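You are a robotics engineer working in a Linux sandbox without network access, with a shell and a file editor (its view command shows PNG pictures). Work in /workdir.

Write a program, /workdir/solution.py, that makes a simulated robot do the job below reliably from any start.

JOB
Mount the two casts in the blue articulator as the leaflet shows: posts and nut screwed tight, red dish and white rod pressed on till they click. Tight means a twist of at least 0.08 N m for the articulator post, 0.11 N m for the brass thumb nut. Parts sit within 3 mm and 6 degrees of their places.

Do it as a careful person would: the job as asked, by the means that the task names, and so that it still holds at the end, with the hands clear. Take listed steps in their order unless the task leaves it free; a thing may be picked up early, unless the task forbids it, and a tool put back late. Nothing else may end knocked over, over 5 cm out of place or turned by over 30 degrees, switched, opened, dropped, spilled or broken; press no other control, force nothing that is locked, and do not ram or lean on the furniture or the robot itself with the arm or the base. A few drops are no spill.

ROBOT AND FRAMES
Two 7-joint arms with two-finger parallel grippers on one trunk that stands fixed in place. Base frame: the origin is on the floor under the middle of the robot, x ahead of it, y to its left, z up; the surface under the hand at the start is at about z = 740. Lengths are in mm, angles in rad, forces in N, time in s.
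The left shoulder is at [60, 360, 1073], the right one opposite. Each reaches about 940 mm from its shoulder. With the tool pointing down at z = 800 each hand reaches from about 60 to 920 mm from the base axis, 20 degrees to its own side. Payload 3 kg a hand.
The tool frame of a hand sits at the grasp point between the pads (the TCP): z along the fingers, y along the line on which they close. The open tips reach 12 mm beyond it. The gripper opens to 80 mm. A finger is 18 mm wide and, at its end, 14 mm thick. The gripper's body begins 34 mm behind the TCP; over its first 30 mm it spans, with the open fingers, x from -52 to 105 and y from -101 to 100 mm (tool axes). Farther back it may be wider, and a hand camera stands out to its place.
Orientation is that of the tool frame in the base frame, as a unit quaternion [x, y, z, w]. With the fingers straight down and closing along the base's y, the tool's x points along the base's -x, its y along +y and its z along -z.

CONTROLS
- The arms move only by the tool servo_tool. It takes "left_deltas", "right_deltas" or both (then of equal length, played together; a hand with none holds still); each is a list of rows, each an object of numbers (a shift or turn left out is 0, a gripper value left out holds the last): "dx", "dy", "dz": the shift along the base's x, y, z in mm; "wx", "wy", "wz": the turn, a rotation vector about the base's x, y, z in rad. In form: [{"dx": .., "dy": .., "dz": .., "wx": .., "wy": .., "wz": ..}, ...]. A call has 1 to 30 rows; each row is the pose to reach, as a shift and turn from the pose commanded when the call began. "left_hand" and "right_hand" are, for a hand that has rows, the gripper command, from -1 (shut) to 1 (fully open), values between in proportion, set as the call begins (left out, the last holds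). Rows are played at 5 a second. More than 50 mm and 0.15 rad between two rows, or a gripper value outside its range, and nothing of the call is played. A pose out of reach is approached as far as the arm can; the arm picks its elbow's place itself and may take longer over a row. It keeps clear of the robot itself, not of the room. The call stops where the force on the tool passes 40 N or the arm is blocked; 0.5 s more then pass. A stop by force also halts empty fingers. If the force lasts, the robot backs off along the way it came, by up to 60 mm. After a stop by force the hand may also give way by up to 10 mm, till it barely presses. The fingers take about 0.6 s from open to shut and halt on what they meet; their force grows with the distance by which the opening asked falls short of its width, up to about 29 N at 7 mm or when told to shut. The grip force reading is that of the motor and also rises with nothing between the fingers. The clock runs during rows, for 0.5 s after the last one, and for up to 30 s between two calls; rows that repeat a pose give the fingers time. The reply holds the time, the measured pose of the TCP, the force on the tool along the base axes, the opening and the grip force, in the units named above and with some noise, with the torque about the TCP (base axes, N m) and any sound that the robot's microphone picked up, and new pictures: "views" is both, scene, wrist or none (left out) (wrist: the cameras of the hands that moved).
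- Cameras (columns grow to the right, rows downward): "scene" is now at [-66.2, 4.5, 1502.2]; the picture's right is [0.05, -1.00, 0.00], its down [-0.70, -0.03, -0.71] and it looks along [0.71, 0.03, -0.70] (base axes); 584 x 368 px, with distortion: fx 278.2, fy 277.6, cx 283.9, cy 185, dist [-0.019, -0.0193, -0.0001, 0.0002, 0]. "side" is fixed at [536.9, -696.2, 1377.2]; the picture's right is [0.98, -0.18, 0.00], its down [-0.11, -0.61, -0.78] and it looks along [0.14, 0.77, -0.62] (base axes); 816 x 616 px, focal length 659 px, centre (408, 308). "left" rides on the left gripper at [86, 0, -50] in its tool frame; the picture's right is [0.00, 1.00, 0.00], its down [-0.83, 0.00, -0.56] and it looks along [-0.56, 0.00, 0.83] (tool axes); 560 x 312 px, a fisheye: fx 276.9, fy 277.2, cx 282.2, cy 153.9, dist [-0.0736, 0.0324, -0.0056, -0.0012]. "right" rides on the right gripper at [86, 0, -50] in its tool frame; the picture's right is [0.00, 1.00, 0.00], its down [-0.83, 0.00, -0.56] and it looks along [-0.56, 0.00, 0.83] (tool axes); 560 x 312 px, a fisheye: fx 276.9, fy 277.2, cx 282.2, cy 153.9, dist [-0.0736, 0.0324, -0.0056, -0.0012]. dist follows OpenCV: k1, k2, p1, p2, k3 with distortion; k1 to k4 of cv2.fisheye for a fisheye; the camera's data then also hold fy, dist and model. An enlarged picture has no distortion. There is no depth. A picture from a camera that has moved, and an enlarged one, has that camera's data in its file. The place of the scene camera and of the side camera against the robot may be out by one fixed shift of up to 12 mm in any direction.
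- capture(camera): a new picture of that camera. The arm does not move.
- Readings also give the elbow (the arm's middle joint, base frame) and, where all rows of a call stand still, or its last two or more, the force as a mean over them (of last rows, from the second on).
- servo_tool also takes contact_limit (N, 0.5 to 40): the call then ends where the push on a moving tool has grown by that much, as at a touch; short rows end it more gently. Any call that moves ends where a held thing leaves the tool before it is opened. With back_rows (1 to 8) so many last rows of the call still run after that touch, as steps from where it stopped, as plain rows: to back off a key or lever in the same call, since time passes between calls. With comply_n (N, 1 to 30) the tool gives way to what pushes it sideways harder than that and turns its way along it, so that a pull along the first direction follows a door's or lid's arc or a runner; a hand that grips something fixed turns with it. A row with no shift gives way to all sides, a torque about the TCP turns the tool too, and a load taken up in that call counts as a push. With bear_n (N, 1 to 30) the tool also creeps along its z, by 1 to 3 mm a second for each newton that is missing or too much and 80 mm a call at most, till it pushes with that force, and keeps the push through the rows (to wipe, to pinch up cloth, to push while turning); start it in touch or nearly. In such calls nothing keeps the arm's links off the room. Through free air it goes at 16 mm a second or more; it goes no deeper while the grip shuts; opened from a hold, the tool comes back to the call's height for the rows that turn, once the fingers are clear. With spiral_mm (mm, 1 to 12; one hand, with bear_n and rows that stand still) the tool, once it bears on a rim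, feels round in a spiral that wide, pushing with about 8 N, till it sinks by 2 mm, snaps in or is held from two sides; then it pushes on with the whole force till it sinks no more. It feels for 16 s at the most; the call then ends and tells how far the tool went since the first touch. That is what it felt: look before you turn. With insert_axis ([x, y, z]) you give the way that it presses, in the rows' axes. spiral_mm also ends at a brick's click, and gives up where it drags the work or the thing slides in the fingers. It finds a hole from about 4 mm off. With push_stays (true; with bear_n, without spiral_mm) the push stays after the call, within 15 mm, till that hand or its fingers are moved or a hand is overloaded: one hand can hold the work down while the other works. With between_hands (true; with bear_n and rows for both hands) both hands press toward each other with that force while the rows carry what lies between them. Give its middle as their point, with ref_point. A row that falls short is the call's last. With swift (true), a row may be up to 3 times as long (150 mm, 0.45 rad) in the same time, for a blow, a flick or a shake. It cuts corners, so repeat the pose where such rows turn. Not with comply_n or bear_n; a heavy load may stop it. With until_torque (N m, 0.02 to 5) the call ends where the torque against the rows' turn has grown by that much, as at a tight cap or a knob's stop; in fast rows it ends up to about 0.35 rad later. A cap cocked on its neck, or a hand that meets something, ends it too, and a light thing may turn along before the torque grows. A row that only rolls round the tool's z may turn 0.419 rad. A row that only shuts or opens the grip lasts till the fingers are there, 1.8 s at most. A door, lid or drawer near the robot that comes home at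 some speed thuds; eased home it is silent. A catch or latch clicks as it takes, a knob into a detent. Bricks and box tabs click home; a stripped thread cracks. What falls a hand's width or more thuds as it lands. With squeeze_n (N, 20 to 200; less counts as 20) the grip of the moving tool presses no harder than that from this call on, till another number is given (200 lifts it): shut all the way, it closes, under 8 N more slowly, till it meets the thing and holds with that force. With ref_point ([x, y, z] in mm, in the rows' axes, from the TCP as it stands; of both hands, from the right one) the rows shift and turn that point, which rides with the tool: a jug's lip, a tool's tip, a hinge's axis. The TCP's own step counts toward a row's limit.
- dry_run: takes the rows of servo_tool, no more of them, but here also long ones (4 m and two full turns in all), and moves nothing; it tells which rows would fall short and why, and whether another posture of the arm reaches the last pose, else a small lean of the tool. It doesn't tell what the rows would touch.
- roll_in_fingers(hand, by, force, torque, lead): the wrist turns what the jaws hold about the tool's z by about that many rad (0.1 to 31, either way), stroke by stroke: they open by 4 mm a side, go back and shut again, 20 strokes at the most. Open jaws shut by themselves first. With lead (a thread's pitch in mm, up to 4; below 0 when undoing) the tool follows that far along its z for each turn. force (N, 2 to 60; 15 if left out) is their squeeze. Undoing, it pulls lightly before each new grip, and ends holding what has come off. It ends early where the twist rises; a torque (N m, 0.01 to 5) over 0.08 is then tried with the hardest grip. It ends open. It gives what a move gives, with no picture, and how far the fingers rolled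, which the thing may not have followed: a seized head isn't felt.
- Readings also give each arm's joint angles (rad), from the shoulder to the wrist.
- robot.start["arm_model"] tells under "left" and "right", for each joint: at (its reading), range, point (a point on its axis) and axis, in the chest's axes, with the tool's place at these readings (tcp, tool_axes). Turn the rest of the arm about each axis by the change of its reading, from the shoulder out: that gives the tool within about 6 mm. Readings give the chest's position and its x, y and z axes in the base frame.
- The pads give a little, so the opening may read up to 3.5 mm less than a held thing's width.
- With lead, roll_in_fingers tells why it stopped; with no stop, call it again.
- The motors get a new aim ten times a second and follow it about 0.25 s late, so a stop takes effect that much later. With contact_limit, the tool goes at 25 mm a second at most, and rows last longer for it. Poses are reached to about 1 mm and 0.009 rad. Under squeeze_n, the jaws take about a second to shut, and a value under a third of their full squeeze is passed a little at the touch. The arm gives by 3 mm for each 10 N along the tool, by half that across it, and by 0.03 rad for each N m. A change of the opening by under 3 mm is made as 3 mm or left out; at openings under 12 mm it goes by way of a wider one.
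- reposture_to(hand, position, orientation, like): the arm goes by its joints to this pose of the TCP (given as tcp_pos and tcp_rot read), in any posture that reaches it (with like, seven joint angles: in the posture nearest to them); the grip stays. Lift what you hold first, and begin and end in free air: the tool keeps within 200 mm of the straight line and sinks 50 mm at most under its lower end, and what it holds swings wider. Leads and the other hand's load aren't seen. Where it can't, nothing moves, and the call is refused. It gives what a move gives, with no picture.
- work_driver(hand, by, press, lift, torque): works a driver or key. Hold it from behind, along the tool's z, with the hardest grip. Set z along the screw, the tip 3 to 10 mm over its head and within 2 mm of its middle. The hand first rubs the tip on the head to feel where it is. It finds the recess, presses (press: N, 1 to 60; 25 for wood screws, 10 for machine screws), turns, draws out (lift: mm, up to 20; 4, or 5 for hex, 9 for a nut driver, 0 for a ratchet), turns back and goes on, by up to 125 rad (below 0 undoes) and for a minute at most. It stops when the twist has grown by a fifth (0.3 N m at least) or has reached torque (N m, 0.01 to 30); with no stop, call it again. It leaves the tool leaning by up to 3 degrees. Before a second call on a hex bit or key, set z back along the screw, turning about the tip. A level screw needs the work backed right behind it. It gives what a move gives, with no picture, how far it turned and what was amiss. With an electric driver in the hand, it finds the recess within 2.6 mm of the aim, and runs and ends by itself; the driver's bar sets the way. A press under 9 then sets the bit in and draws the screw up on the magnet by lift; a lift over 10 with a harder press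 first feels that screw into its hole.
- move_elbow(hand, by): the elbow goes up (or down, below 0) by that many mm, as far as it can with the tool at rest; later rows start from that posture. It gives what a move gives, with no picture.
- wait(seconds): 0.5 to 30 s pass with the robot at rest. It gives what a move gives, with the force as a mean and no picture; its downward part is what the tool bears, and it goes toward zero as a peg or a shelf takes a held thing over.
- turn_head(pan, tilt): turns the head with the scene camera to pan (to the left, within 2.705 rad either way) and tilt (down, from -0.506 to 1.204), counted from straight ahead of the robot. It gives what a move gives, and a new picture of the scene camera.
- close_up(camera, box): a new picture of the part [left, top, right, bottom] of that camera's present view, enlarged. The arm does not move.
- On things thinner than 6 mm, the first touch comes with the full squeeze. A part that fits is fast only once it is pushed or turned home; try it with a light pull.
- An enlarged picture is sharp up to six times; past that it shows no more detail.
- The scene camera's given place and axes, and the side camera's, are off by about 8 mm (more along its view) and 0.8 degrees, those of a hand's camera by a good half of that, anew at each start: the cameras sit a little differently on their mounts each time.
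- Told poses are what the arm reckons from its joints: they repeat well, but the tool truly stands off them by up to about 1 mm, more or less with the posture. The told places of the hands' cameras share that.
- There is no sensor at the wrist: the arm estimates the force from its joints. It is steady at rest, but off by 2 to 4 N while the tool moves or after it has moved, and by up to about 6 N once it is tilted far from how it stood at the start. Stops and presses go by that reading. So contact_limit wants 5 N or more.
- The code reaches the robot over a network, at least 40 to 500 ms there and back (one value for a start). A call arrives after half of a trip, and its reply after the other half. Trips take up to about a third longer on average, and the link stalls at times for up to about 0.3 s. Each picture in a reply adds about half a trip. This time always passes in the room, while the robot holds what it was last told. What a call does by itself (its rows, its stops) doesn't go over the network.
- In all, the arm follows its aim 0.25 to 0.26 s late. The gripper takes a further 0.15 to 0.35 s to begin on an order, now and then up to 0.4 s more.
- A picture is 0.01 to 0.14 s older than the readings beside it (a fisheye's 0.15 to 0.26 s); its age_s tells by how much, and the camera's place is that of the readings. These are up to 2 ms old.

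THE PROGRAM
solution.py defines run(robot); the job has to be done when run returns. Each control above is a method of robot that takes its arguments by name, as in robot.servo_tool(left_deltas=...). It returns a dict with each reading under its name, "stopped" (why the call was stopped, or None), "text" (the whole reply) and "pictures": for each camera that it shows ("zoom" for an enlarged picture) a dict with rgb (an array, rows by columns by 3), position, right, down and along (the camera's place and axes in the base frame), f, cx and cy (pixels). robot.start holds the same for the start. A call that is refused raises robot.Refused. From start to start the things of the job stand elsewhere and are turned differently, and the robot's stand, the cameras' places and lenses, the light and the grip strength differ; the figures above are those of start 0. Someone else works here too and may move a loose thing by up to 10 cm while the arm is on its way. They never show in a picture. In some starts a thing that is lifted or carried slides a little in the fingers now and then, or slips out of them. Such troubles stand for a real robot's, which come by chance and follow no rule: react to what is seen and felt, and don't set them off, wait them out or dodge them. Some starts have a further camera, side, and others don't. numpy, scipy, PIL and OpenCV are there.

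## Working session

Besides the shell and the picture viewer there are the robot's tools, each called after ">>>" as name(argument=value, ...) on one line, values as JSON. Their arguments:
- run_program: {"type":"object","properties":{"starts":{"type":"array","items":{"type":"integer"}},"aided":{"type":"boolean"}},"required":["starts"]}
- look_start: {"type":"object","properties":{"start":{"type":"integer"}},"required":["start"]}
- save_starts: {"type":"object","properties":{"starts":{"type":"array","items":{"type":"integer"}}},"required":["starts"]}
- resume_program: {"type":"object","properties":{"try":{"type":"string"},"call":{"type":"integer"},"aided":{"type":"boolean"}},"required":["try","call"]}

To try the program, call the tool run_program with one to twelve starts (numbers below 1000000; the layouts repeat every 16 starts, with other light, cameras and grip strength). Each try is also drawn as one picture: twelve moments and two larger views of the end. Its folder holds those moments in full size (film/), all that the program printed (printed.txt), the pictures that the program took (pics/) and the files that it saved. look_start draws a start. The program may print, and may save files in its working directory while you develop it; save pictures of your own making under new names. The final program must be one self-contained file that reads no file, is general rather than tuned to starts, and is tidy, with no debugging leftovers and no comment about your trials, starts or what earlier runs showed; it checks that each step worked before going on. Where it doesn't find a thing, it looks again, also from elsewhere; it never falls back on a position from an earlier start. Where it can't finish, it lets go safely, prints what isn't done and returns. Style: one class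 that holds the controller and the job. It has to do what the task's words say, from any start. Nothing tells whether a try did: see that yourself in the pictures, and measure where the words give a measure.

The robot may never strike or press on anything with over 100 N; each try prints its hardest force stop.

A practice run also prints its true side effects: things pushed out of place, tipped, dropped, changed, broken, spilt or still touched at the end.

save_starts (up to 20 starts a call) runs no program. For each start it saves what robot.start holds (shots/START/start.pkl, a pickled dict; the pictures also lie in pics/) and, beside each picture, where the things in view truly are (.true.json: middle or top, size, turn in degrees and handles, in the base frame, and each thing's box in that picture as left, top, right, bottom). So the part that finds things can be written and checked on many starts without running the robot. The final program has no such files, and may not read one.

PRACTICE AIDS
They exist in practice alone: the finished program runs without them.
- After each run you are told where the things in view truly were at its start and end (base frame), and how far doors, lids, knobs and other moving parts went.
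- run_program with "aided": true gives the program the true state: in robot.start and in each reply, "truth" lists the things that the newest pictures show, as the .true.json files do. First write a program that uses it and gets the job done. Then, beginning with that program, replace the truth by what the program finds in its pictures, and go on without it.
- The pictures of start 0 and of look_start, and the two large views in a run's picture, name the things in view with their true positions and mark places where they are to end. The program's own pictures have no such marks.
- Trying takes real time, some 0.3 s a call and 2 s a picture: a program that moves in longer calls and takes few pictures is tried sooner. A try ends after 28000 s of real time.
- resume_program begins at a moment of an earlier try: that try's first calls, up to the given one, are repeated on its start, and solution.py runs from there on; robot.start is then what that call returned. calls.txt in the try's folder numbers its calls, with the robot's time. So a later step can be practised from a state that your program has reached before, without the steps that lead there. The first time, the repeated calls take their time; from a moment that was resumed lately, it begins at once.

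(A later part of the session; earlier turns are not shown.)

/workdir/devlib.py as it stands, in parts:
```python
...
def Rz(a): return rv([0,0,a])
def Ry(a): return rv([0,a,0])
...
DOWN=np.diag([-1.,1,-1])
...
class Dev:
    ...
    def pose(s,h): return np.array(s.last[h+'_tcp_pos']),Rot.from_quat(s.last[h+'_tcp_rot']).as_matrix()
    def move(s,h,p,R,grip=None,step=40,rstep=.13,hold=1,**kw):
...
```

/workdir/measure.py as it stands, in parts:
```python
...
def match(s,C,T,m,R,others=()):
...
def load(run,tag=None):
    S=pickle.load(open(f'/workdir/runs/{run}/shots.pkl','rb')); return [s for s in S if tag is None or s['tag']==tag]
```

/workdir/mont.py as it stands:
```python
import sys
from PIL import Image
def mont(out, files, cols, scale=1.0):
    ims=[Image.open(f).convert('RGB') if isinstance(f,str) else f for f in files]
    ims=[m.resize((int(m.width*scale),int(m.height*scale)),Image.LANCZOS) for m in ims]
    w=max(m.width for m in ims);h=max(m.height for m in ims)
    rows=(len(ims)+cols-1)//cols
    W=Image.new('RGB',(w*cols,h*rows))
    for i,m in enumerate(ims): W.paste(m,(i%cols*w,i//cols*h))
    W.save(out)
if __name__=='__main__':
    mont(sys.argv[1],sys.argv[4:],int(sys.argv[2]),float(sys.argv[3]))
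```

```bash
cd /workdir; cat t2.py t4.py t5.py t8.py exp.py; cat t_lay.py; python3 t_lay.py | head -60
```

```text
from measure import *
import inspect
def defaults(f): return {k:v.default for k,v in inspect.signature(f).parameters.items()}
def pin(x,y,r,z0,h,c=1.0): return lathe([(r,z0),(r,h-c),(r-c*.8,h)],x,y,24)
def frame(xf=-90,xb=90,yf=24,xs=28,ys=72,rf=10,rb=10,z0=3,h=16,px=-68,p1=-12,p2=24,sx=70,sy=55,rp=3,rq=2.5,rs=4,hp=24,hq=22,hs=30):
    o=rounded(mirrored([(xf,-yf),(xs,-ys),(xb,-ys)]),[rf,0,rb,rb,0,rf])
    return [(prism(o,z0,h),'body'),(pin(px,0,rp,h,hp),'pin'),(pin(p1,0,rq,h,hq),'pin'),(pin(p2,0,rq,h,hq),'pin'),(pin(sx,sy,rs,h,hs),'pin'),(pin(sx,-sy,rs,h,hs),'pin')]
def black(a=52,r=10,h=8,H=13,kx=18,ky=30,kx2=16,ky2=28,hx=18,hr=3.5):
    return [(prism(oblong(a,a,r),0,h),'body'),(np.array([level(oblong(kx,ky),h),level(oblong(kx2,ky2),H)]),'body'),
            (lathe([(hr,0),(hr,h)],hx,0,24),'hole'),(lathe([(hr,0),(hr,h)],-hx,0,24),'hole')]
if __name__=='__main__':
    S=load('005_start6','frame')
    p=defaults(frame); T=pose((750,80,740)); E=pickle.load(open('E6.pkl','rb'))
    for OFFv in (0.0,0.5):
        import measure; measure.OFF=OFFv
        T,E,p,D=fit(S,frame,p,[k for k in p if k not in('xf','xb','ys','h')],T,E,True,ranges=(5,4,3,3,3))
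        T,E,p,D=fit(S,frame,p,[k for k in p if k not in('xf','xb','ys','h')],T,E,True,ranges=(3,3,3,3),pershot=.3)
    pickle.dump(E,open('E6.pkl','wb'))
    S=load('005_start6','black'); p=defaults(black); T=pose((652,223,748))
    T,_,p,D=fit(S,black,p,[],T,E)
    T,_,p,D=fit(S,black,p,list(p),T,E,pershot=.5,ranges=(7,5,4,3,3,3))
    show(S[:6],T,E,build(black(**p)),D[:6],scale=.8)
from t2 import *
def arch(t,off,x0=-26,a=47.7,b=27.7):
    t=np.atleast_1d(t); n=unit(np.c_[-np.cos(t)/a,np.sin(t)/b]); return np.c_[x0+a*(1-np.cos(t)),b*np.sin(t)]+n*off
def band(o1,o2,T,n=14,**k):
    t=np.linspace(T,-T,n); return np.r_[arch(t,o1,**k),arch(t[::-1],o2,**k)]
def blob(a,b,e,n=32):
    t=np.arange(n)*2*np.pi/n; return np.c_[a*np.sign(np.cos(t))*np.abs(np.cos(t).round(9))**e,b*np.sign(np.sin(t))*np.abs(np.sin(t).round(9))**e]
def flip(solids,H): return [((r*(1,1,-1)+(0,0,H))[::-1],role) for r,role in solids]
def cast(pa=24.2,pb=26.2,pe=.6,pa2=23,pb2=25,pz=7,pa3=24.2,pb3=26.2,h1=16,h2=29,H=43,x0=-32,x1=-21,y1=23.5,x2=6,y2=33.5,x3=19,y3=30,x4=25,y4=21.5,ax=-26,aa=47.7,ab=27.7,dt=.197,r0=2.8,r6=4.7,tz=41.5,gw=5.5,gw2=4,gh=35,tt=.7):
    o=mirrored([(x0,0),(x1,-y1),(x2,-y2),(x3,-y3),(x4,-y4)]); k=dict(x0=ax,a=aa,b=ab)
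    out=[(np.array([level(blob(pa,pb,pe),0),level(blob(pa2,pb2,pe),pz),level(blob(pa3,pb3,pe),h1)]),'white'),(prism(o,h1,h2),'body'),
         (np.array([level(band(gw,-gw,6.5*dt,**k),h2),level(band(gw2,-gw2,6.5*dt,**k),gh)]),'body')]
    for i in range(14):
        r=r0+(r6-r0)*(abs(i-6.5)-.5)/6
        out.append((lathe([(r*.85,gh),(r,gh+2),(r,tz),(r*tt,H)],*arch((i-6.5)*dt,0,**k)[0],sides=12),'body'))
    return out
def green(kx=18.8,ky=30.8,kx2=15.5,ky2=27.5,kz=37,**k):
    return flip(cast(**k),43)+[(np.array([level(oblong(kx2,ky2),kz),level(oblong(kx,ky),43)]),'pit')]
def purple(ax=-26,aa=47.7,ab=27.7,T=1.28,o=8.3,i=-8.3,o1=6,i1=-6,o2=4.3,i2=-4.3,z1=6.5,H=10):
    k=dict(x0=ax,a=aa,b=ab)
    w=lambda a,b,c,d: np.array([level(band(a,b,T,**k),0),level(band(c,d,T,**k),H-z1),level(band(c,d,T,**k),z1),level(band(a,b,T,**k),H)])
    return [(w(o,o1,o,o2),'body'),(w(i1,i,i2,i),'body'),(prism(band(o2,i2,T,**k),H-z1,z1),'body')]
if __name__=='__main__':
    E=pickle.load(open('E6.pkl','rb')); o=np.array([-.75,-.7,-.3]); ims=[]
    S=load('005_start6','green'); p={**defaults(cast),**defaults(green)}; p.pop('k'); T=pose(o+(756,403,748))
    T,_,p,D=fit(S,green,p,[],T,E,ranges=(7,5,4))
    T,_,p,D=fit(S,green,p,[k for k in p if k not in('H','ax','aa','ab','dt','r0','r6','tz','tt','gw','gw2','gh')],T,E,pershot=.3,ranges=(10,7,5,4,3,3,3))
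    m=build(green(**p)); ims+=[draw(S[i],D[i]@told(S[i])@E,T,m) for i in(2,3,4)]
    S=load('005_start6','yellow'); p={k:p[k] for k in defaults(cast)}; T=pose(o+(656,310,748))
    T,_,p,D=fit(S,cast,p,[],T,E,ranges=(7,5,4))
    T,_,p,D=fit(S,cast,p,['H','ax','aa','ab','dt','r0','r6','tz','tt','gw','gw2','gh','h2'],T,E,pershot=.3,ranges=(10,7,5,4,3,3,3))
    m=build(cast(**p)); ims+=[draw(S[i],D[i]@told(S[i])@E,T,m) for i in(1,3,4)]
    S=load('005_start6','purple'); p=defaults(purple); T=pose(o+(661,403,748))
    T,_,p,D=fit(S,purple,p,[],T,E,ranges=(7,5,4))
    T,_,p,D=fit(S,purple,p,[k for k in p if k not in('ax','i')],T,E,pershot=.3,ranges=(10,7,5,4,3,3,3))
    m=build(purple(**p)); ims+=[draw(S[i],D[i]@told(S[i])@E,T,m) for i in(0,3,4)]
    mont('pics/m.png',[a.crop((50,50,510,510)) for a in ims],3,1)
from t4 import *
def bow(xf=-90,yf=14,xs=49,ys=20,xb=79,yb=70,r=4,z0=10,z1=20,bx=-74,br=10,bh=34,bi=4.6,hx=18,hr=3.5,hr0=3.5,px=50,pr=3,ph=28,s0=50,s1=78,sy0=40,sy1=69,sz=0):
    o=rounded(mirrored([(xf,-yf),(xs,-ys),(xs,-yb),(xb,-yb)]),[r,0,r,r,r,r,0,r])
    out=[(prism(o,z0,z1),'body'),(lathe([(br,z1),(br,bh)],bx),'steel'),(pin(px,0,pr,z1,ph),'steel')]
    out+=[(prism(oblong(s1-s0,sy1-sy0,0,(s0+s1)/2,k*(sy0+sy1)/2),sz,z0),'black') for k in(1,-1)]
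    return out+[(lathe([(bi,z0),(bi,bh)],bx,0,24),'hole')]+[(lathe([(q,z0),(q,z1)],x,0,24),'hole') for x,q in((-hx,hr),(0,hr0),(hx,hr))]
def nut(r=13.3,z0=4,z1=13,r1=12.3,H=14,hr=3,cr=7):
    return [(lathe([(cr,0),(cr,z0)]),'body'),(lathe([(r,z0),(r,z1),(r1,H)]),'body'),(lathe([(hr,0),(hr,H)],sides=24),'hole')]
def rod(r=7,z1=40,r1=4,H=44): return [(lathe([(r,0),(r,z1),(r1,H)]),'body')]
def post(r=9,z0=40,z1=70,rs=10,r2=9,z2=74,r3=4,z3=88,zb=98,rb=7):
    t=np.linspace(-55,88,12)*DEG
    return [(lathe([(r,0),(r,z0)]),'steel'),(lathe([(rs,z0),(rs,z1)]),'black'),(lathe([(r2,z1),(r2,z2),(r3,z3)]+[(rb*np.cos(a),zb+rb*np.sin(a)) for a in t]),'steel')]
def gpin(r=4,z0=123,H=141,rh=8): return [(lathe([(r,43),(r,z0)]),'steel'),(lathe([(rh,z0),(rh,H)]),'black')]
def dish(r=16,H=13,ri=13,zi=9): return [(lathe([(r,0),(r,H)]),'body'),(lathe([(ri,zi),(ri,H)]),'pit')]
def orange(a=52,r=10,z0=5,z1=13,px=18,pr=2.8,ph=21,sr=3,H=34):
    return [(np.array([level(oblong(15,27),0),level(oblong(18,30),z0)]),'body'),(prism(oblong(a,a,r),z0,z1),'body'),(pin(px,0,pr,z1,ph),'steel'),(pin(-px,0,pr,z1,ph),'steel'),(pin(0,0,sr,z1,H),'steel')]
if __name__=='__main__':
    ims=[]
    def go(S,fn,T,E,fixed=(),fE=False,shown=(0,),dof=range(6),R0=(20,14,10,7),**k):
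        print('---',fn.__name__)
        p={**defaults(fn),**k}
        T,E,p,D=fit(S,fn,p,[],T,E,fE,dof=dof,ranges=R0,verbose=False)
        T,E,p,D=fit(S,fn,p,[k for k in p if k not in fixed],T,E,fE,dof=dof,ranges=(10,7,5,4,3))
        T,E,p,D=fit(S,fn,p,[k for k in p if k not in fixed],T,E,fE,dof=dof,pershot=.3,ranges=(4,3,3,3))
        m=build(fn(**p)); ims.extend(draw(S[i],D[i]@told(S[i])@E,T,m) for i in shown)
        return T,E
    import io,contextlib
    S=load('005_start11')
    T,E=go(S[5:14],bow,pose((705.5,-160,748)),np.eye(4),('xf','xb','yb','sz','bh'),True,(1,3,6))
    pickle.dump(E,open('E11.pkl','wb'))
    go(S[14:18],nut,pose((650,4,748)),E,('H','cr'),shown=(2,),dof=(0,1,2))
    go(S[19:24],rod,pose((661,-57,748)),E,('H',),shown=(2,),dof=(0,1,2))
    go(S[24:33],post,pose((721,4,748)),E,(),shown=(2,),dof=(0,1),R0=(7,5))
    go(S[33:40],gpin,pose((748,-47,748)),E,(),shown=(2,),dof=(0,1,3,4),R0=(7,5))
    E=pickle.load(open('E6.pkl','rb'));S=load('005_start6')
    go([S[i] for i in(59,60,63,64,65,66,67)],dish,pose((814,370,740)),E,('H',),shown=(1,),dof=(0,1,2))
    go(S[50:59],orange,pose((740,253,748),(0,0,-DEG)),E,('H',),shown=(3,),R0=(10,7))
    mont('pics/m.png',ims,3,.9)
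from t5 import *
import measure
from scipy.optimize import least_squares
Es=pickle.load(open('Es.pkl','rb'))
for s in load('006_start5')[3:13]:
    h=s['hand'];T=pose(s['read'][h+'_tcp_pos'],Rotation.from_quat(s['read'][h+'_tcp_rot']).as_matrix()); M=inv(T)@told(s); print(s['tag'],M[:3,3].round(2),(rotvec(inv(CAM)@M)/DEG).round(2),s['age_s'],s['read'][h+'_gripper_width'])
P0=dict(a=8.75,y1=9.4,y2=14.2,c=9.,b=6.6,y5=7.7,h=8.75)
def lines(w,sg,a,y1,y2,c,b,y5,h):
    L=[((a,y1,-5),(a,y1,6)),((a,y2,-5),(a,y2,6)),((a,2,c),(a,8.5,c)),((-h,2,-b),(-h,7,-b)),((-7,y5,-b),(7,y5,-b))]
    L=(np.array(L,float)+(0,w/2,0))*(1,sg,1); t=np.linspace(0,1,12)[None,:,None]
    return (L[:,:1]*(1-t)+L[:,1:]*t).reshape(-1,3),np.repeat(unit(L[:,1]-L[:,0]),12,0)
def obs(s,C,X,t,R):
    u,x=proj(s,C,X);u2,_=proj(s,C,X+t*.1); t=unit(u2-u); n=np.c_[-t[:,1],t[:,0]]
    o=np.arange(-R-2,R+3); img=prep(s); pr=0
    for k in(-1.5,0,1.5):
        q=(u[:,None]+n[:,None]*o[None,:,None]+t[:,None]*k).astype(np.float32); pr=pr+cv2.remap(img,q[...,0],q[...,1],cv2.INTER_LINEAR)/3
    g=np.linalg.norm(pr[:,2:]-pr[:,:-2],axis=2)/2
    j=g[:,1:-1].argmax(1); r=np.arange(len(j)); a,b,c_=g[r,j],g[r,j+1],g[r,j+2]
    d=o[2:-2][j]+np.clip(.5*(a-c_)/np.minimum(a-2*b+c_,-1e-6),-.5,.5)
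    return u+n*d[:,None],n,np.clip((b-3)/8,0,1)
keys=list(Es); Fs={6:(750,80,740),5:(750,-20,740),9:(750,30,740)}
p=defaults(frame); p.update(xs=28.6,rq=2.7,hq=24,hs=29); m=build(frame(**p))
E=dict(Es); Ts={k:pose(Fs[k[0]]) for k in keys}; Ds={}
for k in keys:
    S=load(f'006_start{k[0]}','frame'+k[1]); Ts[k],_,_,Ds[k]=fit(S,frame,p,[],Ts[k],E[k],True,ranges=(7,4,3),pershot=.3,verbose=False)
names=['y1','y2','c','b','y5','h']; P=dict(P0)
for R in(20,10,4,3):
    FO={};WO={}
    for k in keys:
        FO[k]=[]
        for i,s in enumerate(load(f'006_start{k[0]}','finger'+k[1])):
            w=s['read'][k[1]+'_gripper_width']; sg=(-1,1)[i%2]
            FO[k].append((s,w,sg)+obs(s,CAM@E[k],*lines(w,sg,**P),R))
        WO[k]=[]
        for i,s in enumerate(load(f'006_start{k[0]}','frame'+k[1])):
            q=match(s,Ds[k][i]@told(s)@E[k],Ts[k],m,4); sl=slice(None,None,4)
            WO[k].append((s,m['place'][q['idx']][sl],(q['u']+q['n']*q['d'][:,None])[sl],q['n'][sl],q['w'][sl]))
    def un(x):
        PP={**P,**dict(zip(names,x[:6]))}; PP['a']=PP['h']; out={}
        for j,k in enumerate(keys):
            z=x[6+j*33:39+j*33]; out[k]=(E[k]@pose(z[:3],z[3:6]),nudge(Ts[k],z[6:12]),z[12:].reshape(7,3))
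        return PP,out
    def res(x,split=False):
        PP,o=un(x); r=[];rf=[]
        for k in keys:
            e,T,D=o[k]
            for s,w,sg,u,n,wt in FO[k]: rf.append(((proj(s,CAM@e,lines(w,sg,**PP)[0])[0]-u)*n).sum(1)*wt)
            for i,(s,X,u,n,wt) in enumerate(WO[k]): r.append(((proj(s,pose(D[i])@told(s)@e,carry(T,X))[0]-u)*n).sum(1)*np.sqrt(wt))
            r.append(D.ravel()*1.5); r.append((T[:3,3]-Fs[k[0]])*.5)
        return (r,rf) if split else np.concatenate(r+rf)
    x0=np.r_[[P[n] for n in names],np.concatenate([np.r_[np.zeros(12),np.array([d[:3,3] for d in Ds[k]]).ravel()] for k in keys])]
    x=least_squares(res,x0,loss='cauchy',f_scale=max(.7,R/8),x_scale='jac',max_nfev=6).x
    rf=np.array(res(x,True)[1]); P,o=un(x)
    for k in keys: E[k],Ts[k]=o[k][:2]; Ds[k]=[pose(d) for d in o[k][2]]
print({k:round(float(v),2) for k,v in P.items()}); print('finger res per line',np.median(np.abs(rf.reshape(-1,5,12)),axis=(0,2)).round(2))
for k in keys: print(k,(Ts[k][:3,3]-Fs[k[0]]).round(2),(rotvec(Ts[k])/DEG).round(2),'E',E[k][:3,3].round(2),(rotvec(E[k])/DEG).round(2),np.std([d[:3,3] for d in Ds[k]]).round(2))
pickle.dump(E,open('Es2.pkl','wb'))
def run(robot):
    d=Dev(robot)
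    F=np.array(d.truth('frame')[0]['centre'])
    for h,sg in(('left',1),('right',-1)):
        d.move(h,[420,420*sg,1050],DOWN)
    for h,sg in(('left',1),('right',-1)):
        for az,el in [(0,0),(0,25),(-50,15),(-90,0),(-40,-15),(30,15),(-130,0)]:
            d.view(h,F,280,az*sg,el)
            d.zoom(h,F,115,'frame'+h)
        d.view(h,F,280,-40*sg,0)
        d.move(h,[520,200*sg,960],Ry(10*D)@DOWN)
        for g in (80,50,20):
            d.move(h,*d.cmd[h],grip=g,hold=6)
            for y in(-1,1):
                p,R=d.pose(h); d.zoom(h,p+R@[0,y*(g/2+5),0],22,'finger'+h)
        d.move(h,[420,420*sg,1050],DOWN,grip=80)
    if abs(F[1]-80)<1:
        d.move('right',[480,-330,1000],Rz(90*D)@Ry(-55*D)@DOWN)
        for az,el in((0,0),(-90,0),(90,0),(90,-80)):
            d.move('left',[500,80,1000],Rz(az*D)@Ry(el*D)@DOWN if el==0 else Rz(-90*D)@Ry(el*D)@DOWN) if el==0 or d.move('left',[500,80,1000],DOWN) else 0
            d.zoom('right',d.pose('left')[0]+d.pose('left')[1]@[0,0,-70],160,'hand')
        d.move('right',[420,-420,1050],DOWN)
        R=Ry(-5*D)@DOWN
        d.move('left',[F[0]-78,F[1],830],R)
        d.move('left',[F[0]-78,F[1],756],R,contact_limit=8)
        print(d.move('left',*d.cmd['left'],grip=0,hold=6)['text'][:300])
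        print(d.move('left',[F[0]-178,F[1],756],R,step=8)['text'][:300])
        d.move('left',*d.cmd['left'],grip=80,hold=6)
        d.move('left',[F[0]-178,F[1],900],R,views='both')
    d.save()
import json,pickle,glob
short={'blue articulator frame':'frame','black mounting plate':'black','yellow lower cast':'yel','purple bite record':'purp','green upper cast':'green','orange mounting plate':'orange','blue articulator bow':'bow','guide pin':'pin','articulator post':'post','red guide dish':'dish','brass thumb nut':'nut','white rest rod':'rod','grey cast board':'GB','wooden parts board':'WB'}
for s in range(16):
    d={}
    for f in sorted(glob.glob(f'shots/{s}/pics/*.true.json')):
        j=json.load(open(f))
        for t in j['things']:
            d[(t['name'],tuple(t['centre']))]=t
    p=pickle.load(open(f'shots/{s}/start.pkl','rb'))
    if s<8: continue
    print('== start',s,p['left_tcp_pos'],p['right_tcp_pos'],p['head pan, tilt'],list(p['pictures']))
    print('   '+'; '.join('%s %d,%d,%d y%d%s'%(short[t['name']],*t['centre'],t['yaw'],' T%d'%t['tilt'] if t['tilt'] else '') for t in d.values() if t['name'] in short))
== start 8 [495.8, 246.2, 1006.6] [616.1, -254.8, 1088.3] [0.01, 0.768] ['scene', 'right', 'left', 'side']
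   frame 733,70,755 y-88; black 652,223,754 y-90; yel 652,310,769 y-90; purp 649,403,753 y-90; green 815,407,764 y-90 T44; orange 750,307,765 y-90; bow 701,-210,765 y-90; pin 728,-103,819 y-90; post 700,-55,800 y-90; post 762,-55,800 y-90; dish 750,223,754 y-90; nut 597,-38,751 y82 T40; rod 681,-99,755 y-136 T90; GB 700,315,744 y-90
== start 9 [599.5, 228.2, 1007.9] [586.7, -210.8, 1066.9] [0.01, 0.754] ['scene', 'right', 'left', 'side']
   frame 750,30,755 y-90; black 609,171,754 y-16; yel 652,260,769 y-90; purp 649,353,753 y-90; green 761,339,769 y-22; orange 750,257,765 y-90; bow 700,-260,765 y-90; pin 728,-153,819 y-90; post 700,-105,800 y-90; post 762,-105,800 y-90; dish 750,173,754 y-90; nut 619,-81,755 y58; rod 642,-150,755 y-80 T90; GB 700,265,744 y-90; WB 700,-205,765 y-90
== start 10 [577.4, 330.5, 1084.2] [504.0, -234.9, 1071.9] [0.122, 0.773] ['scene', 'right', 'left', 'side']
   frame 750,80,755 y-90; black 652,223,754 y-90; yel 652,310,769 y-90; purp 649,403,753 y-90; green 736,399,769 y67; orange 750,307,765 y-90; bow 693,-212,760 y177 T5; pin 728,-104,819 y-90 T1; post 700,-55,800 y-90; post 762,-55,800 y-90; dish 750,223,754 y-90; nut 625,-30,755 y140; rod 632,-94,755 y-62 T90; GB 700,315,744 y-90
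== start 11 [535.4, 274.6, 1087.5] [675.1, -169.1, 1058.6] [0.075, 0.742] ['scene', 'right', 'left', 'side']
   frame 750,130,755 y-90; black 675,270,754 y-92; yel 678,357,769 y-92; purp 663,453,753 y99; green 782,446,769 y-92; orange 776,350,765 y-92; bow 700,-160,765 y-90; pin 728,-53,819 y-90; post 700,-5,800 y-90; post 762,-5,800 y-90; dish 773,266,754 y-92; nut 650,4,755 y103; rod 645,-70,770 y-90; WB 700,-105,765 y-90
== start 12 [466.3, 717.9, 987.3] [591.3, -338.5, 1007.8] [0.052, 0.766] ['scene', 'right', 'left', 'side']
   frame 740,22,755 y-86; black 652,173,754 y-90; yel 652,260,769 y-90; purp 650,367,753 y-7; green 752,353,769 y-90; orange 750,257,765 y-90; bow 701,-260,765 y-90; pin 728,-153,819 y-90; post 700,-105,800 y-90; post 762,-105,800 y-90; dish 816,370,746 y-15; nut 598,-81,752 y-72 T44; rod 645,-170,770 y-90; WB 700,-205,765 y-90
== start 13 [517.8, 234.5, 1085.1] [632.7, -291.1, 1037.7] [-0.061, 0.792] ['scene', 'right', 'left', 'side']
   frame 710,21,755 y-89; black 652,173,754 y-90; yel 652,260,769 y-90; purp 608,350,753 y148; green 778,342,769 y-96; orange 750,257,765 y-90; bow 660,-266,765 y-176; pin 728,-154,819 y-90 T1; post 700,-105,800 y-90; post 762,-105,800 y-90; dish 750,173,754 y-90; nut 640,-105,755 y-90; rod 633,-149,755 y68 T90; WB 700,-205,765 y-90
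== start 14 [619.6, 316.5, 1089.2] [489.4, -244.1, 1021.1] [0.068, 0.787] ['scene', 'right', 'left', 'side']
   frame 742,27,755 y-91; black 652,173,754 y-90; yel 652,260,769 y-90; purp 649,353,753 y-90; green 719,356,769 y79; orange 750,257,765 y-90; bow 700,-260,765 y-90; pin 728,-153,819 y-90; post 700,-105,800 y-90; post 762,-105,800 y-90; dish 801,338,753 y-72 T26; nut 613,-84,755 y-90; rod 669,-147,755 y-4 T90; WB 700,-205,765 y-90; GB 700,265,744 y-90
== start 15 [546.9, 322.7, 1024.2] [635.6, -278.2, 1066.8] [0.127, 0.789] ['scene', 'right', 'left', 'side']
   frame 750,80,755 y-90; black 639,217,754 y-88; yel 637,304,769 y-88; purp 608,387,753 y149; green 736,387,769 y-158; orange 734,303,765 y-88; bow 700,-210,765 y-90; pin 728,-103,819 y-90; post 700,-55,800 y-90; post 762,-55,800 y-90; dish 737,219,754 y-88; nut 656,-39,755 y-138; rod 672,-104,755 y113 T90; GB 684,310,744 y-88
```

View /workdir/start0/pics/000_side.png

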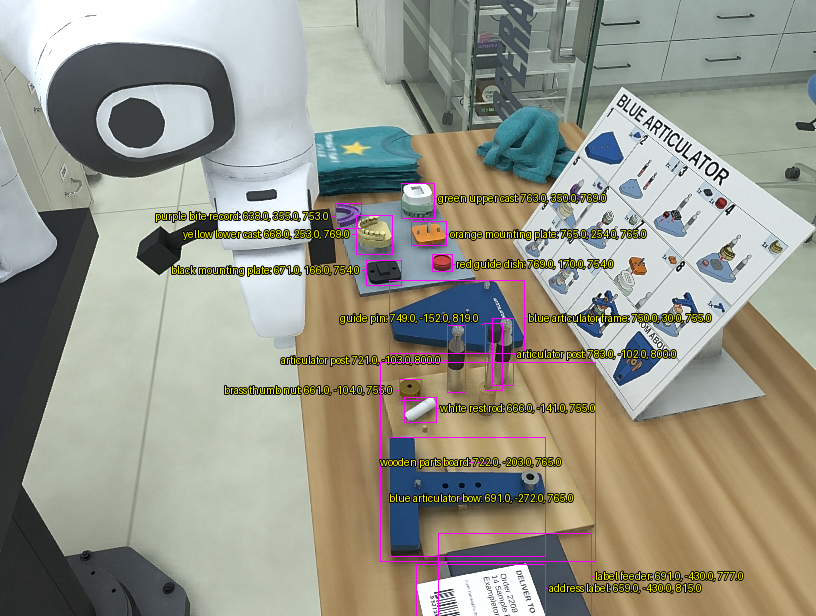

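```bash
cd /workdir; ls runs/002_start0 runs/002_start0/pics runs/003_start0/pics runs/004_start6/pics | head -120; cat runs/003_start0/calls.txt | head -30; cat shots/0/pics/000_side.true.json | head -c 2500
```

```text
runs/002_start0:
calls.txt
film
film.png
pics
printed.txt
solution.py

runs/002_start0/pics:
000_left.json
000_left.png
000_right.json
000_right.png
000_scene.json
000_scene.png
000_side.json
000_side.png
001_zoom.json
001_zoom.png
002_zoom.json
002_zoom.png
003_zoom.json
003_zoom.png
004_zoom.json
004_zoom.png
005_zoom.json
005_zoom.png
006_zoom.json
006_zoom.png
007_zoom.json
007_zoom.png
008_zoom.json
008_zoom.png
009_zoom.json
009_zoom.png

runs/003_start0/pics:
000_left.json
000_left.png
000_right.json
000_right.png
000_scene.json
000_scene.png
000_side.json
000_side.png
001_scene.json
001_scene.png
002_zoom.json
002_zoom.png
003_zoom.json
003_zoom.png
004_zoom.json
004_zoom.png
005_zoom.json
005_zoom.png
006_zoom.json
006_zoom.png
007_zoom.json
007_zoom.png

runs/004_start6/pics:
000_left.json
000_left.png
000_right.json
000_right.png
000_scene.json
000_scene.png
000_side.json
000_side.png
002_left.json
002_left.png
004_zoom.json
004_zoom.png
005_zoom.json
005_zoom.png
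006_zoom.json
006_zoom.png
007_zoom.json
007_zoom.png
008_zoom.json
008_zoom.png
009_left.json
009_left.png
1 2.3 s servo_tool
2 2.4 s close_up
3 2.5 s close_up
4 2.6 s close_up
5 2.7 s close_up
6 2.8 s close_up
7 2.9 s close_up
{"time_s": 0.0, "things": [{"name": "blue articulator frame", "centre": [750.0, 30.0, 755.0], "size": [144.0, 180.0, 30.0], "yaw": -90.0, "tilt": 0, "foot_top_z": [740.0, 770.0], "box": [389, 280, 524, 353]}, {"name": "black mounting plate", "centre": [671.0, 166.0, 754.0], "size": [52.0, 52.0, 13.0], "yaw": -87.0, "tilt": 0, "foot_top_z": [748.0, 761.0], "box": [366, 260, 401, 285]}, {"name": "yellow lower cast", "centre": [668.0, 253.0, 769.0], "size": [67.0, 57.0, 43.0], "yaw": -87.0, "tilt": 0, "foot_top_z": [748.0, 791.0], "box": [356, 215, 392, 254]}, {"name": "purple bite record", "centre": [638.0, 355.0, 753.0], "size": [71.0, 45.0, 10.0], "yaw": 88.0, "tilt": 0, "foot_top_z": [748.0, 758.0], "box": [335, 203, 361, 228]}, {"name": "green upper cast", "centre": [763.0, 350.0, 769.0], "size": [67.0, 57.0, 43.0], "yaw": -87.0, "tilt": 0, "foot_top_z": [748.0, 791.0], "box": [401, 183, 434, 218]}, {"name": "orange mounting plate", "centre": [765.0, 254.0, 765.0], "size": [52.0, 52.0, 34.0], "yaw": -87.0, "tilt": 0, "foot_top_z": [748.0, 782.0], "box": [411, 221, 446, 245]}, {"name": "blue articulator bow", "centre": [691.0, -272.0, 765.0], "size": [140.0, 169.0, 34.0], "yaw": 81.0, "tilt": 0, "foot_top_z": [748.0, 782.0], "box": [389, 437, 545, 556]}, {"name": "guide pin", "centre": [749.0, -152.0, 819.0], "size": [16.0, 16.0, 141.0], "yaw": -89.0, "tilt": 1, "foot_top_z": [748.0, 889.0], "box": [485, 323, 502, 390]}, {"name": "articulator post", "centre": [721.0, -103.0, 800.0], "size": [20.0, 20.0, 105.0], "yaw": -89.0, "tilt": 0, "foot_top_z":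 [748.0, 853.0], "box": [447, 325, 465, 392]}, {"name": "articulator post", "centre": [783.0, -102.0, 800.0], "size": [20.0, 20.0, 105.0], "yaw": -89.0, "tilt": 0, "foot_top_z": [748.0, 853.0], "box": [492, 318, 513, 385]}, {"name": "red guide dish", "centre": [769.0, 170.0, 754.0], "size": [32.0, 32.0, 13.0], "yaw": -87.0, "tilt": 0, "foot_top_z": [748.0, 761.0], "box": [432, 254, 452, 271]}, {"name": "brass thumb nut", "centre": [661.0, -104.0, 755.0], "size": [27.0, 27.0, 14.0], "yaw": -89.0, "tilt": 0, "foot_top_z": [748.0, 762.0], "box": [399, 379, 421, 400]}, {"name": "white rest rod", "centre": [666.0, -141.0, 755.0], "size": [14.0, 14.0, 44.0], "yaw": -60.0, "tilt": 90, "foot_top_z": [747.0, 763.0], "box": [404, 397, 436, 422]}, {"name": "address label", "centre": [659.0, -430.0, 815.0], "size": [66.0, 102.0, 0.0], "yaw": -90.0, "tilt": 0, "foot_top_z": [814.0, 816.0], "box": [416, 564, 545, 616]}, {"na
```

```bash
cd /workdir; python3 mont.py pics/m.png 3 1 runs/004_start6/pics/00[4-8]_zoom.png runs/004_start6/pics/009_left.png; tail -30 runs/006_start6/printed.txt
```

```text
  stop/short right None [  0.7 -44.7  -6.9]
  stop/short right None [-21.7  14.6  -3.2]
time: 126.0
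left_tcp_pos: [671.3, 79.7, 756.1]
left_tcp_rot: [0.0, 0.999, 0.0, 0.042]
left_ft_force: [-3.8, -0.7, 1.1]
left_mean force: [-2.83, -0.8, 1.02]
left_ft_torque: [0.04, -0.13, 0.19]
left_gripper_width: 65.5
left_finger_force: 23.2
left_joint angles: [2.862, -1.094, -2.311, 1.653, -1.107, 0
  stop/short left stopped in row 4 (left hand): the held thing left the tool; the commanded pose is now the measured one [72.4  0.1 -0.2]
time: 127.3
left_tcp_pos: [644.4, 80.1, 755.8]
left_tcp_rot: [0.0, 0.999, 0.001, 0.043]
left_ft_force: [-1.0, -1.1, 1.2]
left_ft_torque: [0.05, -0.07, 0.0]
left_gripper_width: 0.0
left_finger_force: 17.1
left_joint angles: [2.77, -1.121, -2.215, 1.749, -1.237, 0.878, 1.136]
left_elbow: [369.2, 410.1
```

View /workdir/pics/m.png

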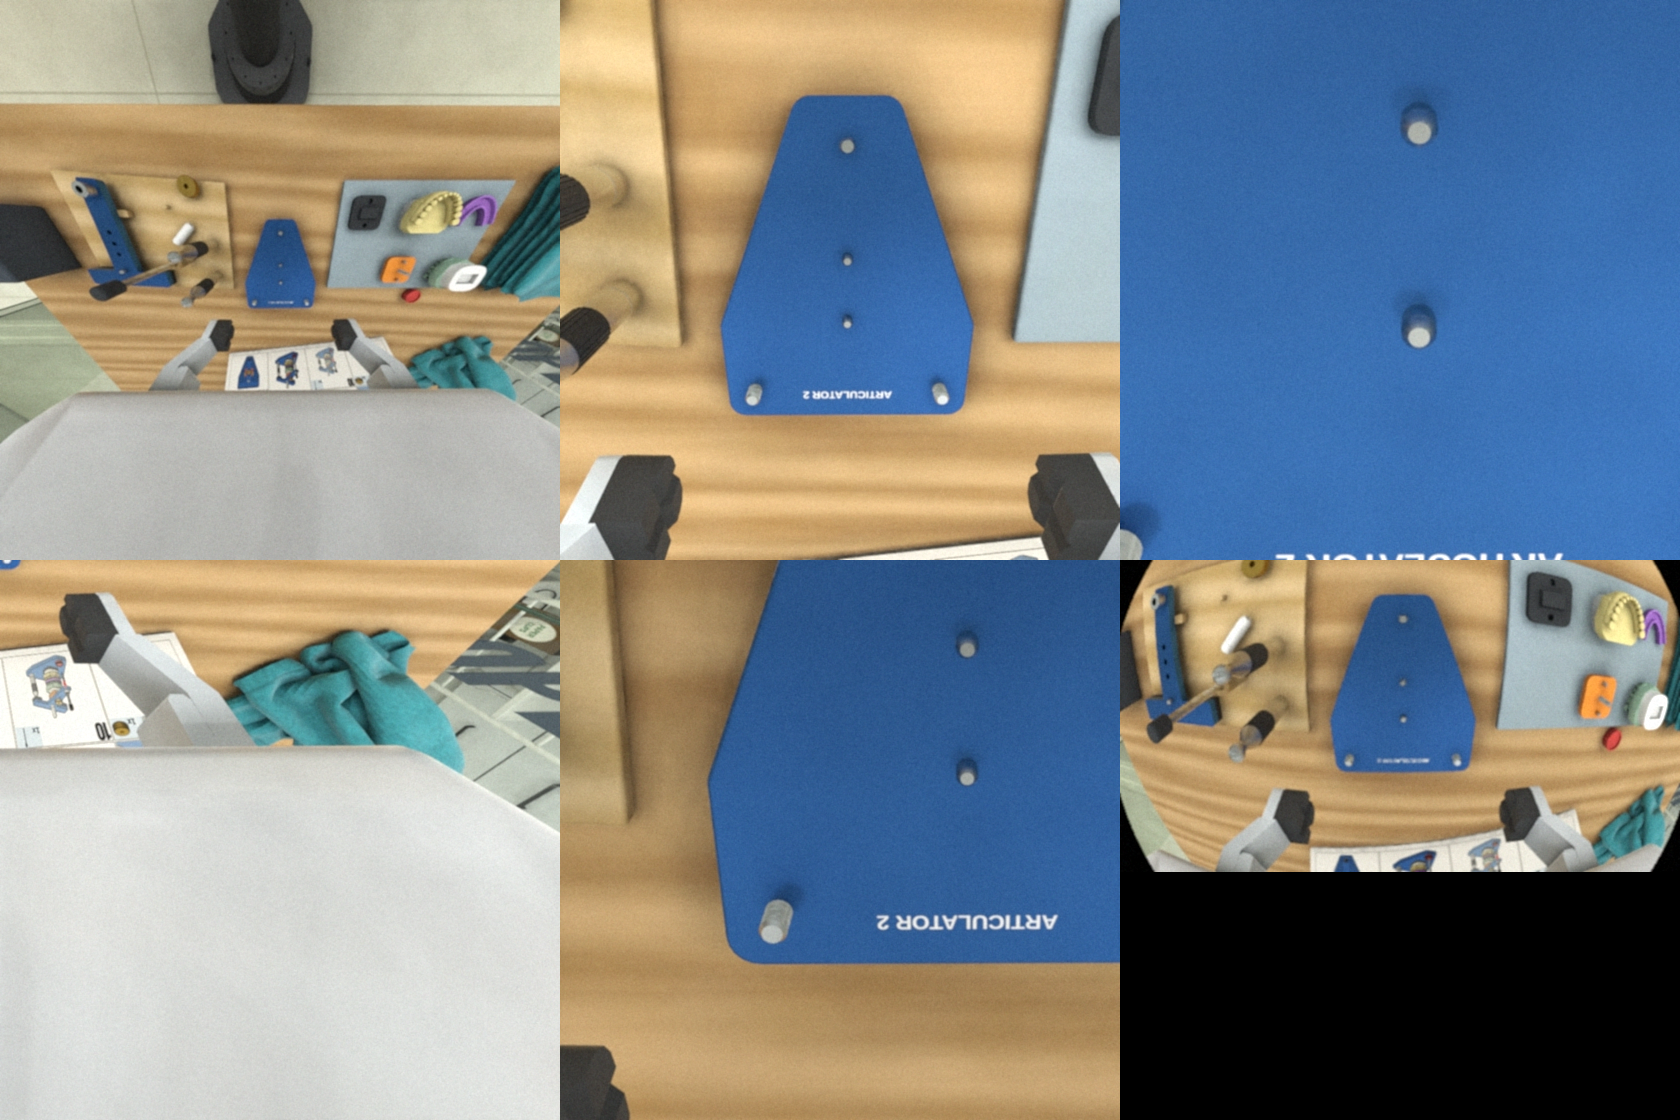

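```bash
cd /workdir; python3 mont.py pics/m.png 3 0.8 runs/003_start0/pics/00[2-7]_zoom.png; python3 -c "
from PIL import Image; print(Image.open('/workdir/pics/m.png').size)"
```

```text
(1401, 594)
```

View /workdir/pics/m.png

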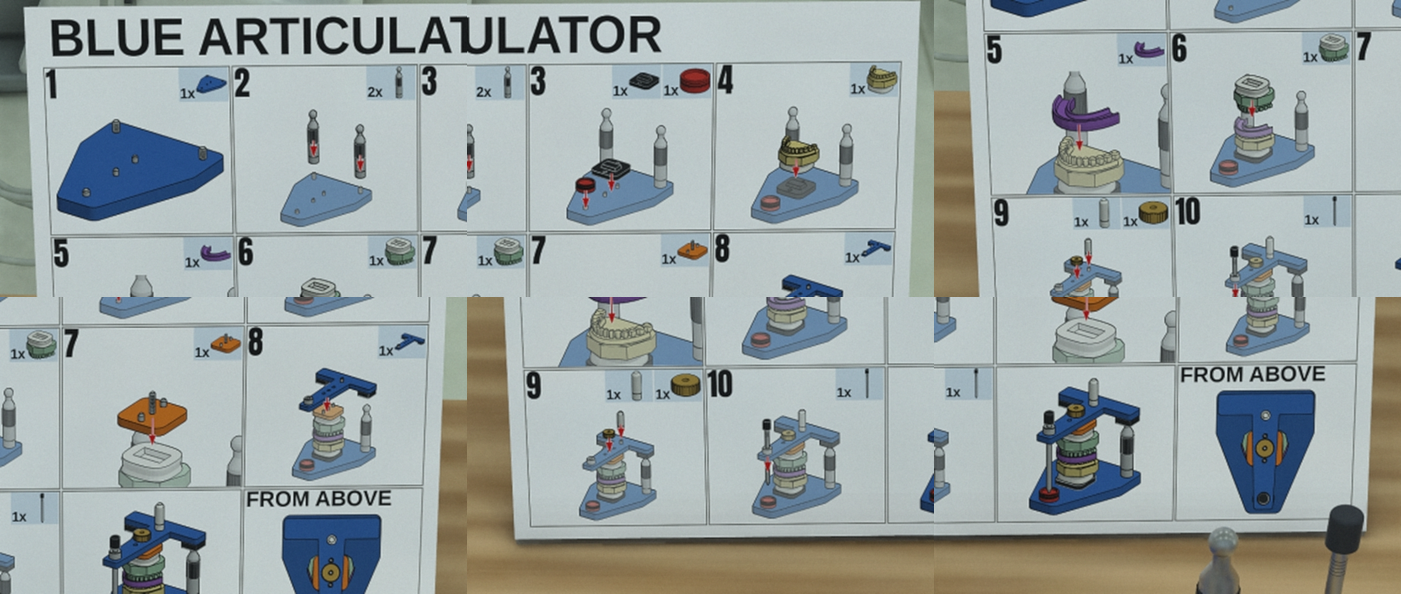

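```bash
cd /workdir; sed -i 's/if s<8: continue/if s>=8: continue/' t_lay.py; python3 t_lay.py | sed 's/ y-90//g'; python3 - <<'E'
from measure import *
S=load('006_start6','hand')
mont('pics/m.png',[Image.fromarray(s['rgb']) for s in S[:3]],3,.8)
E
```

```text
== start 0 [504.9, 240.9, 1051.3] [519.9, -202.9, 1000.4] [0.045, 0.775] ['scene', 'right', 'left', 'side']
   frame 750,30,755; black 671,166,754 y-87; yel 668,253,769 y-87; purp 638,355,753 y88; green 763,350,769 y-87; orange 765,254,765 y-87; bow 691,-272,765 y81; pin 749,-152,819 y-89 T1; post 721,-103,800 y-89; post 783,-102,800 y-89; dish 769,170,754 y-87; nut 661,-104,755 y-89; rod 666,-141,755 y-60 T90; WB 722,-203,765 y-89
== start 1 [334.5, 677.9, 1024.3] [615.2, -129.0, 1038.8] [0.124, 0.726] ['scene', 'right', 'left', 'side']
   frame 800,130,755; black 702,273,754; yel 702,360,769; purp 682,448,753 y154; green 802,453,769; orange 800,357,765; bow 750,-160,765; pin 778,-53,819; post 750,-5,800; post 812,-5,800; dish 800,273,754; nut 705,21,755 y47; rod 679,-48,755 y-126 T90; WB 750,-105,765
== start 2 [501.3, 205.7, 1022.3] [468.5, -283.0, 1037.6] [-0.066, 0.759] ['scene', 'right', 'left', 'side']
   frame 750,-20,755; black 652,123,754; yel 609,201,769 y-103; purp 622,304,753 y125; green 809,282,767 y-158 T10; orange 750,207,765; bow 700,-310,765; pin 728,-203,819; post 700,-155,800; post 762,-155,800; dish 750,123,754; nut 647,-119,752 y21 T44; rod 645,-220,770; GB 700,215,744; WB 700,-255,765
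== start 3 [567.8, 293.3, 1023.2] [501.3, -157.2, 1017.4] [0.122, 0.731] ['scene', 'right', 'left', 'side']
   frame 791,69,755 y-94; black 701,216,754 y-89; yel 700,303,769 y-89; purp 695,396,753 y-89; green 798,398,769 y-89; orange 798,302,765 y-89; bow 750,-210,765; pin 778,-103,819; post 750,-55,800; post 812,-55,800; dish 799,218,754 y-89; nut 690,-55,755; rod 705,-106,755 y12 T90; GB 747,309,744 y-89; WB 750,-155,765
== start 4 [614.2, 207.5, 1011.4] [487.2, -263.3, 1077.7] [-0.019, 0.757] ['scene', 'right', 'left', 'side']
   frame 737,-74,755 y-88; black 652,73,754; yel 652,160,769; purp 642,262,753 y-2; green 748,243,769 y89; orange 750,157,765; bow 715,-377,765 y-92; pin 730,-254,819 T1; post 702,-204,800; post 764,-204,800; dish 813,270,746 y66; nut 612,-229,755 y156; rod 664,-246,755 y-55 T90; GB 700,165,744
== start 5 [640.2, 235.6, 1001.8] [468.7, -226.7, 1060.0] [0.017, 0.775] ['scene', 'right', 'left', 'side']
   frame 750,-20,755; black 652,123,754; yel 652,210,769; purp 649,303,753; green 792,267,767 y180 T13; orange 750,207,765; bow 701,-310,765; pin 728,-203,819; post 700,-155,800; post 762,-155,800; dish 750,123,754; nut 595,-185,749 y-73 T18; rod 682,-207,755 y154 T90; GB 700,215,744
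== start 6 [522.2, 297.8, 1077.7] [674.4, -173.0, 1083.6] [0.08, 0.771] ['scene', 'right', 'left', 'side']
   frame 750,80,755; black 652,223,754; yel 652,310,769; purp 649,403,753; green 752,403,769; orange 750,307,765; bow 692,-198,765 y-94; pin 726,-93,819 y-94; post 701,-43,800 y-94; post 763,-47,800 y-94; dish 815,371,746 y-104; nut 616,-60,755 y-117; rod 684,-88,755 y-139 T90; WB 695,-143,765 y-94
== start 7 [621.4, 247.8, 1050.8] [547.9, -264.9, 1073.3] [-0.023, 0.723] ['scene', 'right', 'left', 'side']
   frame 785,-31,755 y-91; black 669,122,754 y20; yel 702,210,769; purp 699,303,753; green 802,303,769; orange 800,207,765; bow 750,-310,765; pin 778,-203,819; post 750,-155,800; post 812,-155,800; dish 800,123,754; nut 666,-150,755 y127; rod 733,-209,755 y-78 T90; GB 750,215,744
```

View /workdir/pics/m.png

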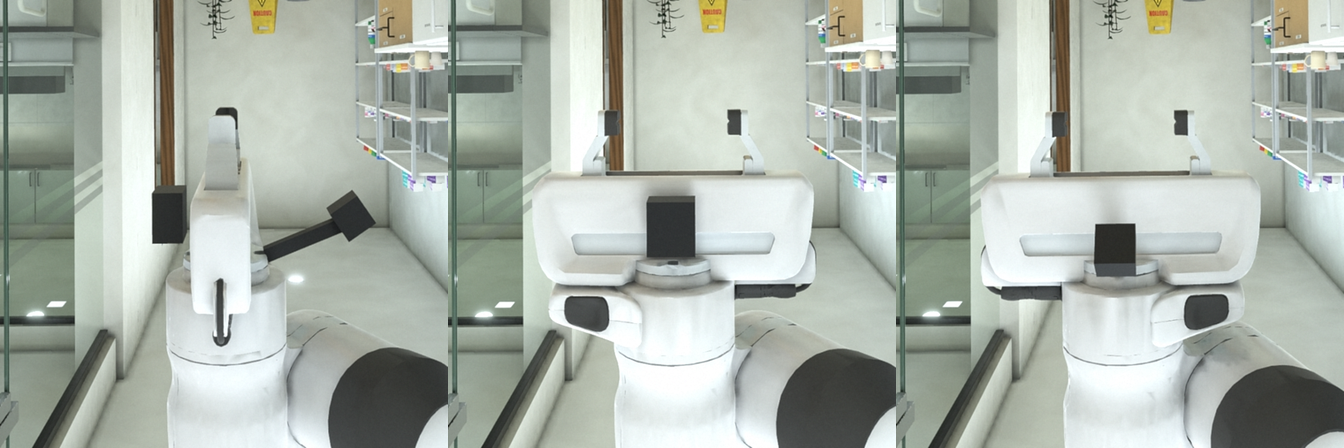

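```bash
cd /workdir
cat > explib.py <<'E'
import re
SKIP=('time','_tcp_rot','joint','elbow','chest','head pan','picture')
class X(Dev):
    def tr(s,name):
        r=s.r.capture(camera='scene'); t=[t for t in r['truth'] if name in t['name']]
        return t
    def say(s,tag,r,h):
        L=[l for l in r['text'].split('\n') if l and not re.match(r'(time|left_|right_|chest|head |left joints|right joints)',l)]
        print(tag,'t%.0f'%r['time'],np.round(r[h+'_tcp_pos'],1),'F',r.get(h+'_mean force',r[h+'_ft_force']),'w',r[h+'_gripper_width'],r[h+'_finger_force'],'|',' / '.join(L)[:420])
    def sync(s,h,r=None):
        if r: s.last=r
        s.cmd[h]=s.pose(h)
    def home(s,h):
        sg=1 if h=='left' else -1
        r=s.r.reposture_to(hand=h,position=[640,360*sg,1000],orientation=[0,1,0,0],like=[0,.3,0,1.9,0,.9,0]); s.sync(h,r); print(h,r[h+'_joint angles'])
    def go(s,h,p,yaw=0,pit=0,**k):
        return s.move(h,p,Rz(yaw*D)@Ry(-pit*D)@DOWN,**k)
    def rel(s,h,d,**k):
        p,R=s.cmd[h]; return s.move(h,p+d,R,**k)
    def grip(s,h,w,**k):
        return s.rel(h,[0,0,0],grip=w,hold=5,**k)
    def pick(s,h,p,yaw=0,pit=0,w=60,up=930,**k):
        s.rel(h,[0,0,max(0,up-s.cmd[h][0][2])])
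        s.go(h,[p[0],p[1],up],yaw,pit,grip=w); s.go(h,[p[0],p[1],p[2]+40],yaw,pit)
        r=s.go(h,p,yaw,pit,contact_limit=8)
        if r['stopped']: s.say('touch',r,h)
        s.say('grip',s.grip(h,0,**k),h)
    def lift(s,h,z):
        s.rel(h,[0,0,20],step=8,hold=0); return s.rel(h,[0,0,z-s.cmd[h][0][2]],step=25)
    def bear(s,h,n,rows=8,**k):
        r=s.r.servo_tool(**{h+'_deltas':[{}]*rows},bear_n=n,**k); s.sync(h,r); s.say('bear',r,h); return r
E
cat > exp.py <<'E'
def run(robot):
    d=X(robot)
    T={t['name']:np.array(t['centre']) for t in robot.start['truth']}
    F=T['blue articulator frame']
    d.home('left'); d.home('right')
    h='left'
    r=robot.dry_run(left_deltas=[dict(dx=100),dict(dx=300),dict(wz=3.0),dict(wy=1.2)]); print({k:v for k,v in r.items()})
    d.pick(h,[F[0]-68,F[1],769.5],-90,w=30)
    d.say('pull',d.rel(h,[-50,0,0],step=6),h)
    d.say('pull',d.rel(h,[-40,0,0],step=6,hold=3),h)
    d.grip(h,30); d.lift(h,930); d.go(h,[600,400,1000])
    t=d.tr('frame')[0]; print(t); F=np.array(t['centre'])
    d.pick(h,[700,-5,822],-20,w=34)
    d.lift(h,930)
    S=F+[70,-55,0]
    d.go(h,[S[0],S[1],930],-20); d.go(h,[S[0],S[1],822+8+20],-20,views='wrist')
    d.say('down',d.go(h,[S[0],S[1],822],-20,contact_limit=6),h)
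    d.bear(h,10,spiral_mm=4)
    for k in range(3):
        r=robot.roll_in_fingers(hand=h,by=12.6,force=20,torque=.12,lead=1.25); d.sync(h,r); d.say('roll',r,h)
        if 'twist' in r['text']: break
    d.lift(h,930)
E
cat devlib.py explib.py exp.py > solution.py
```

```text
(no output)
```

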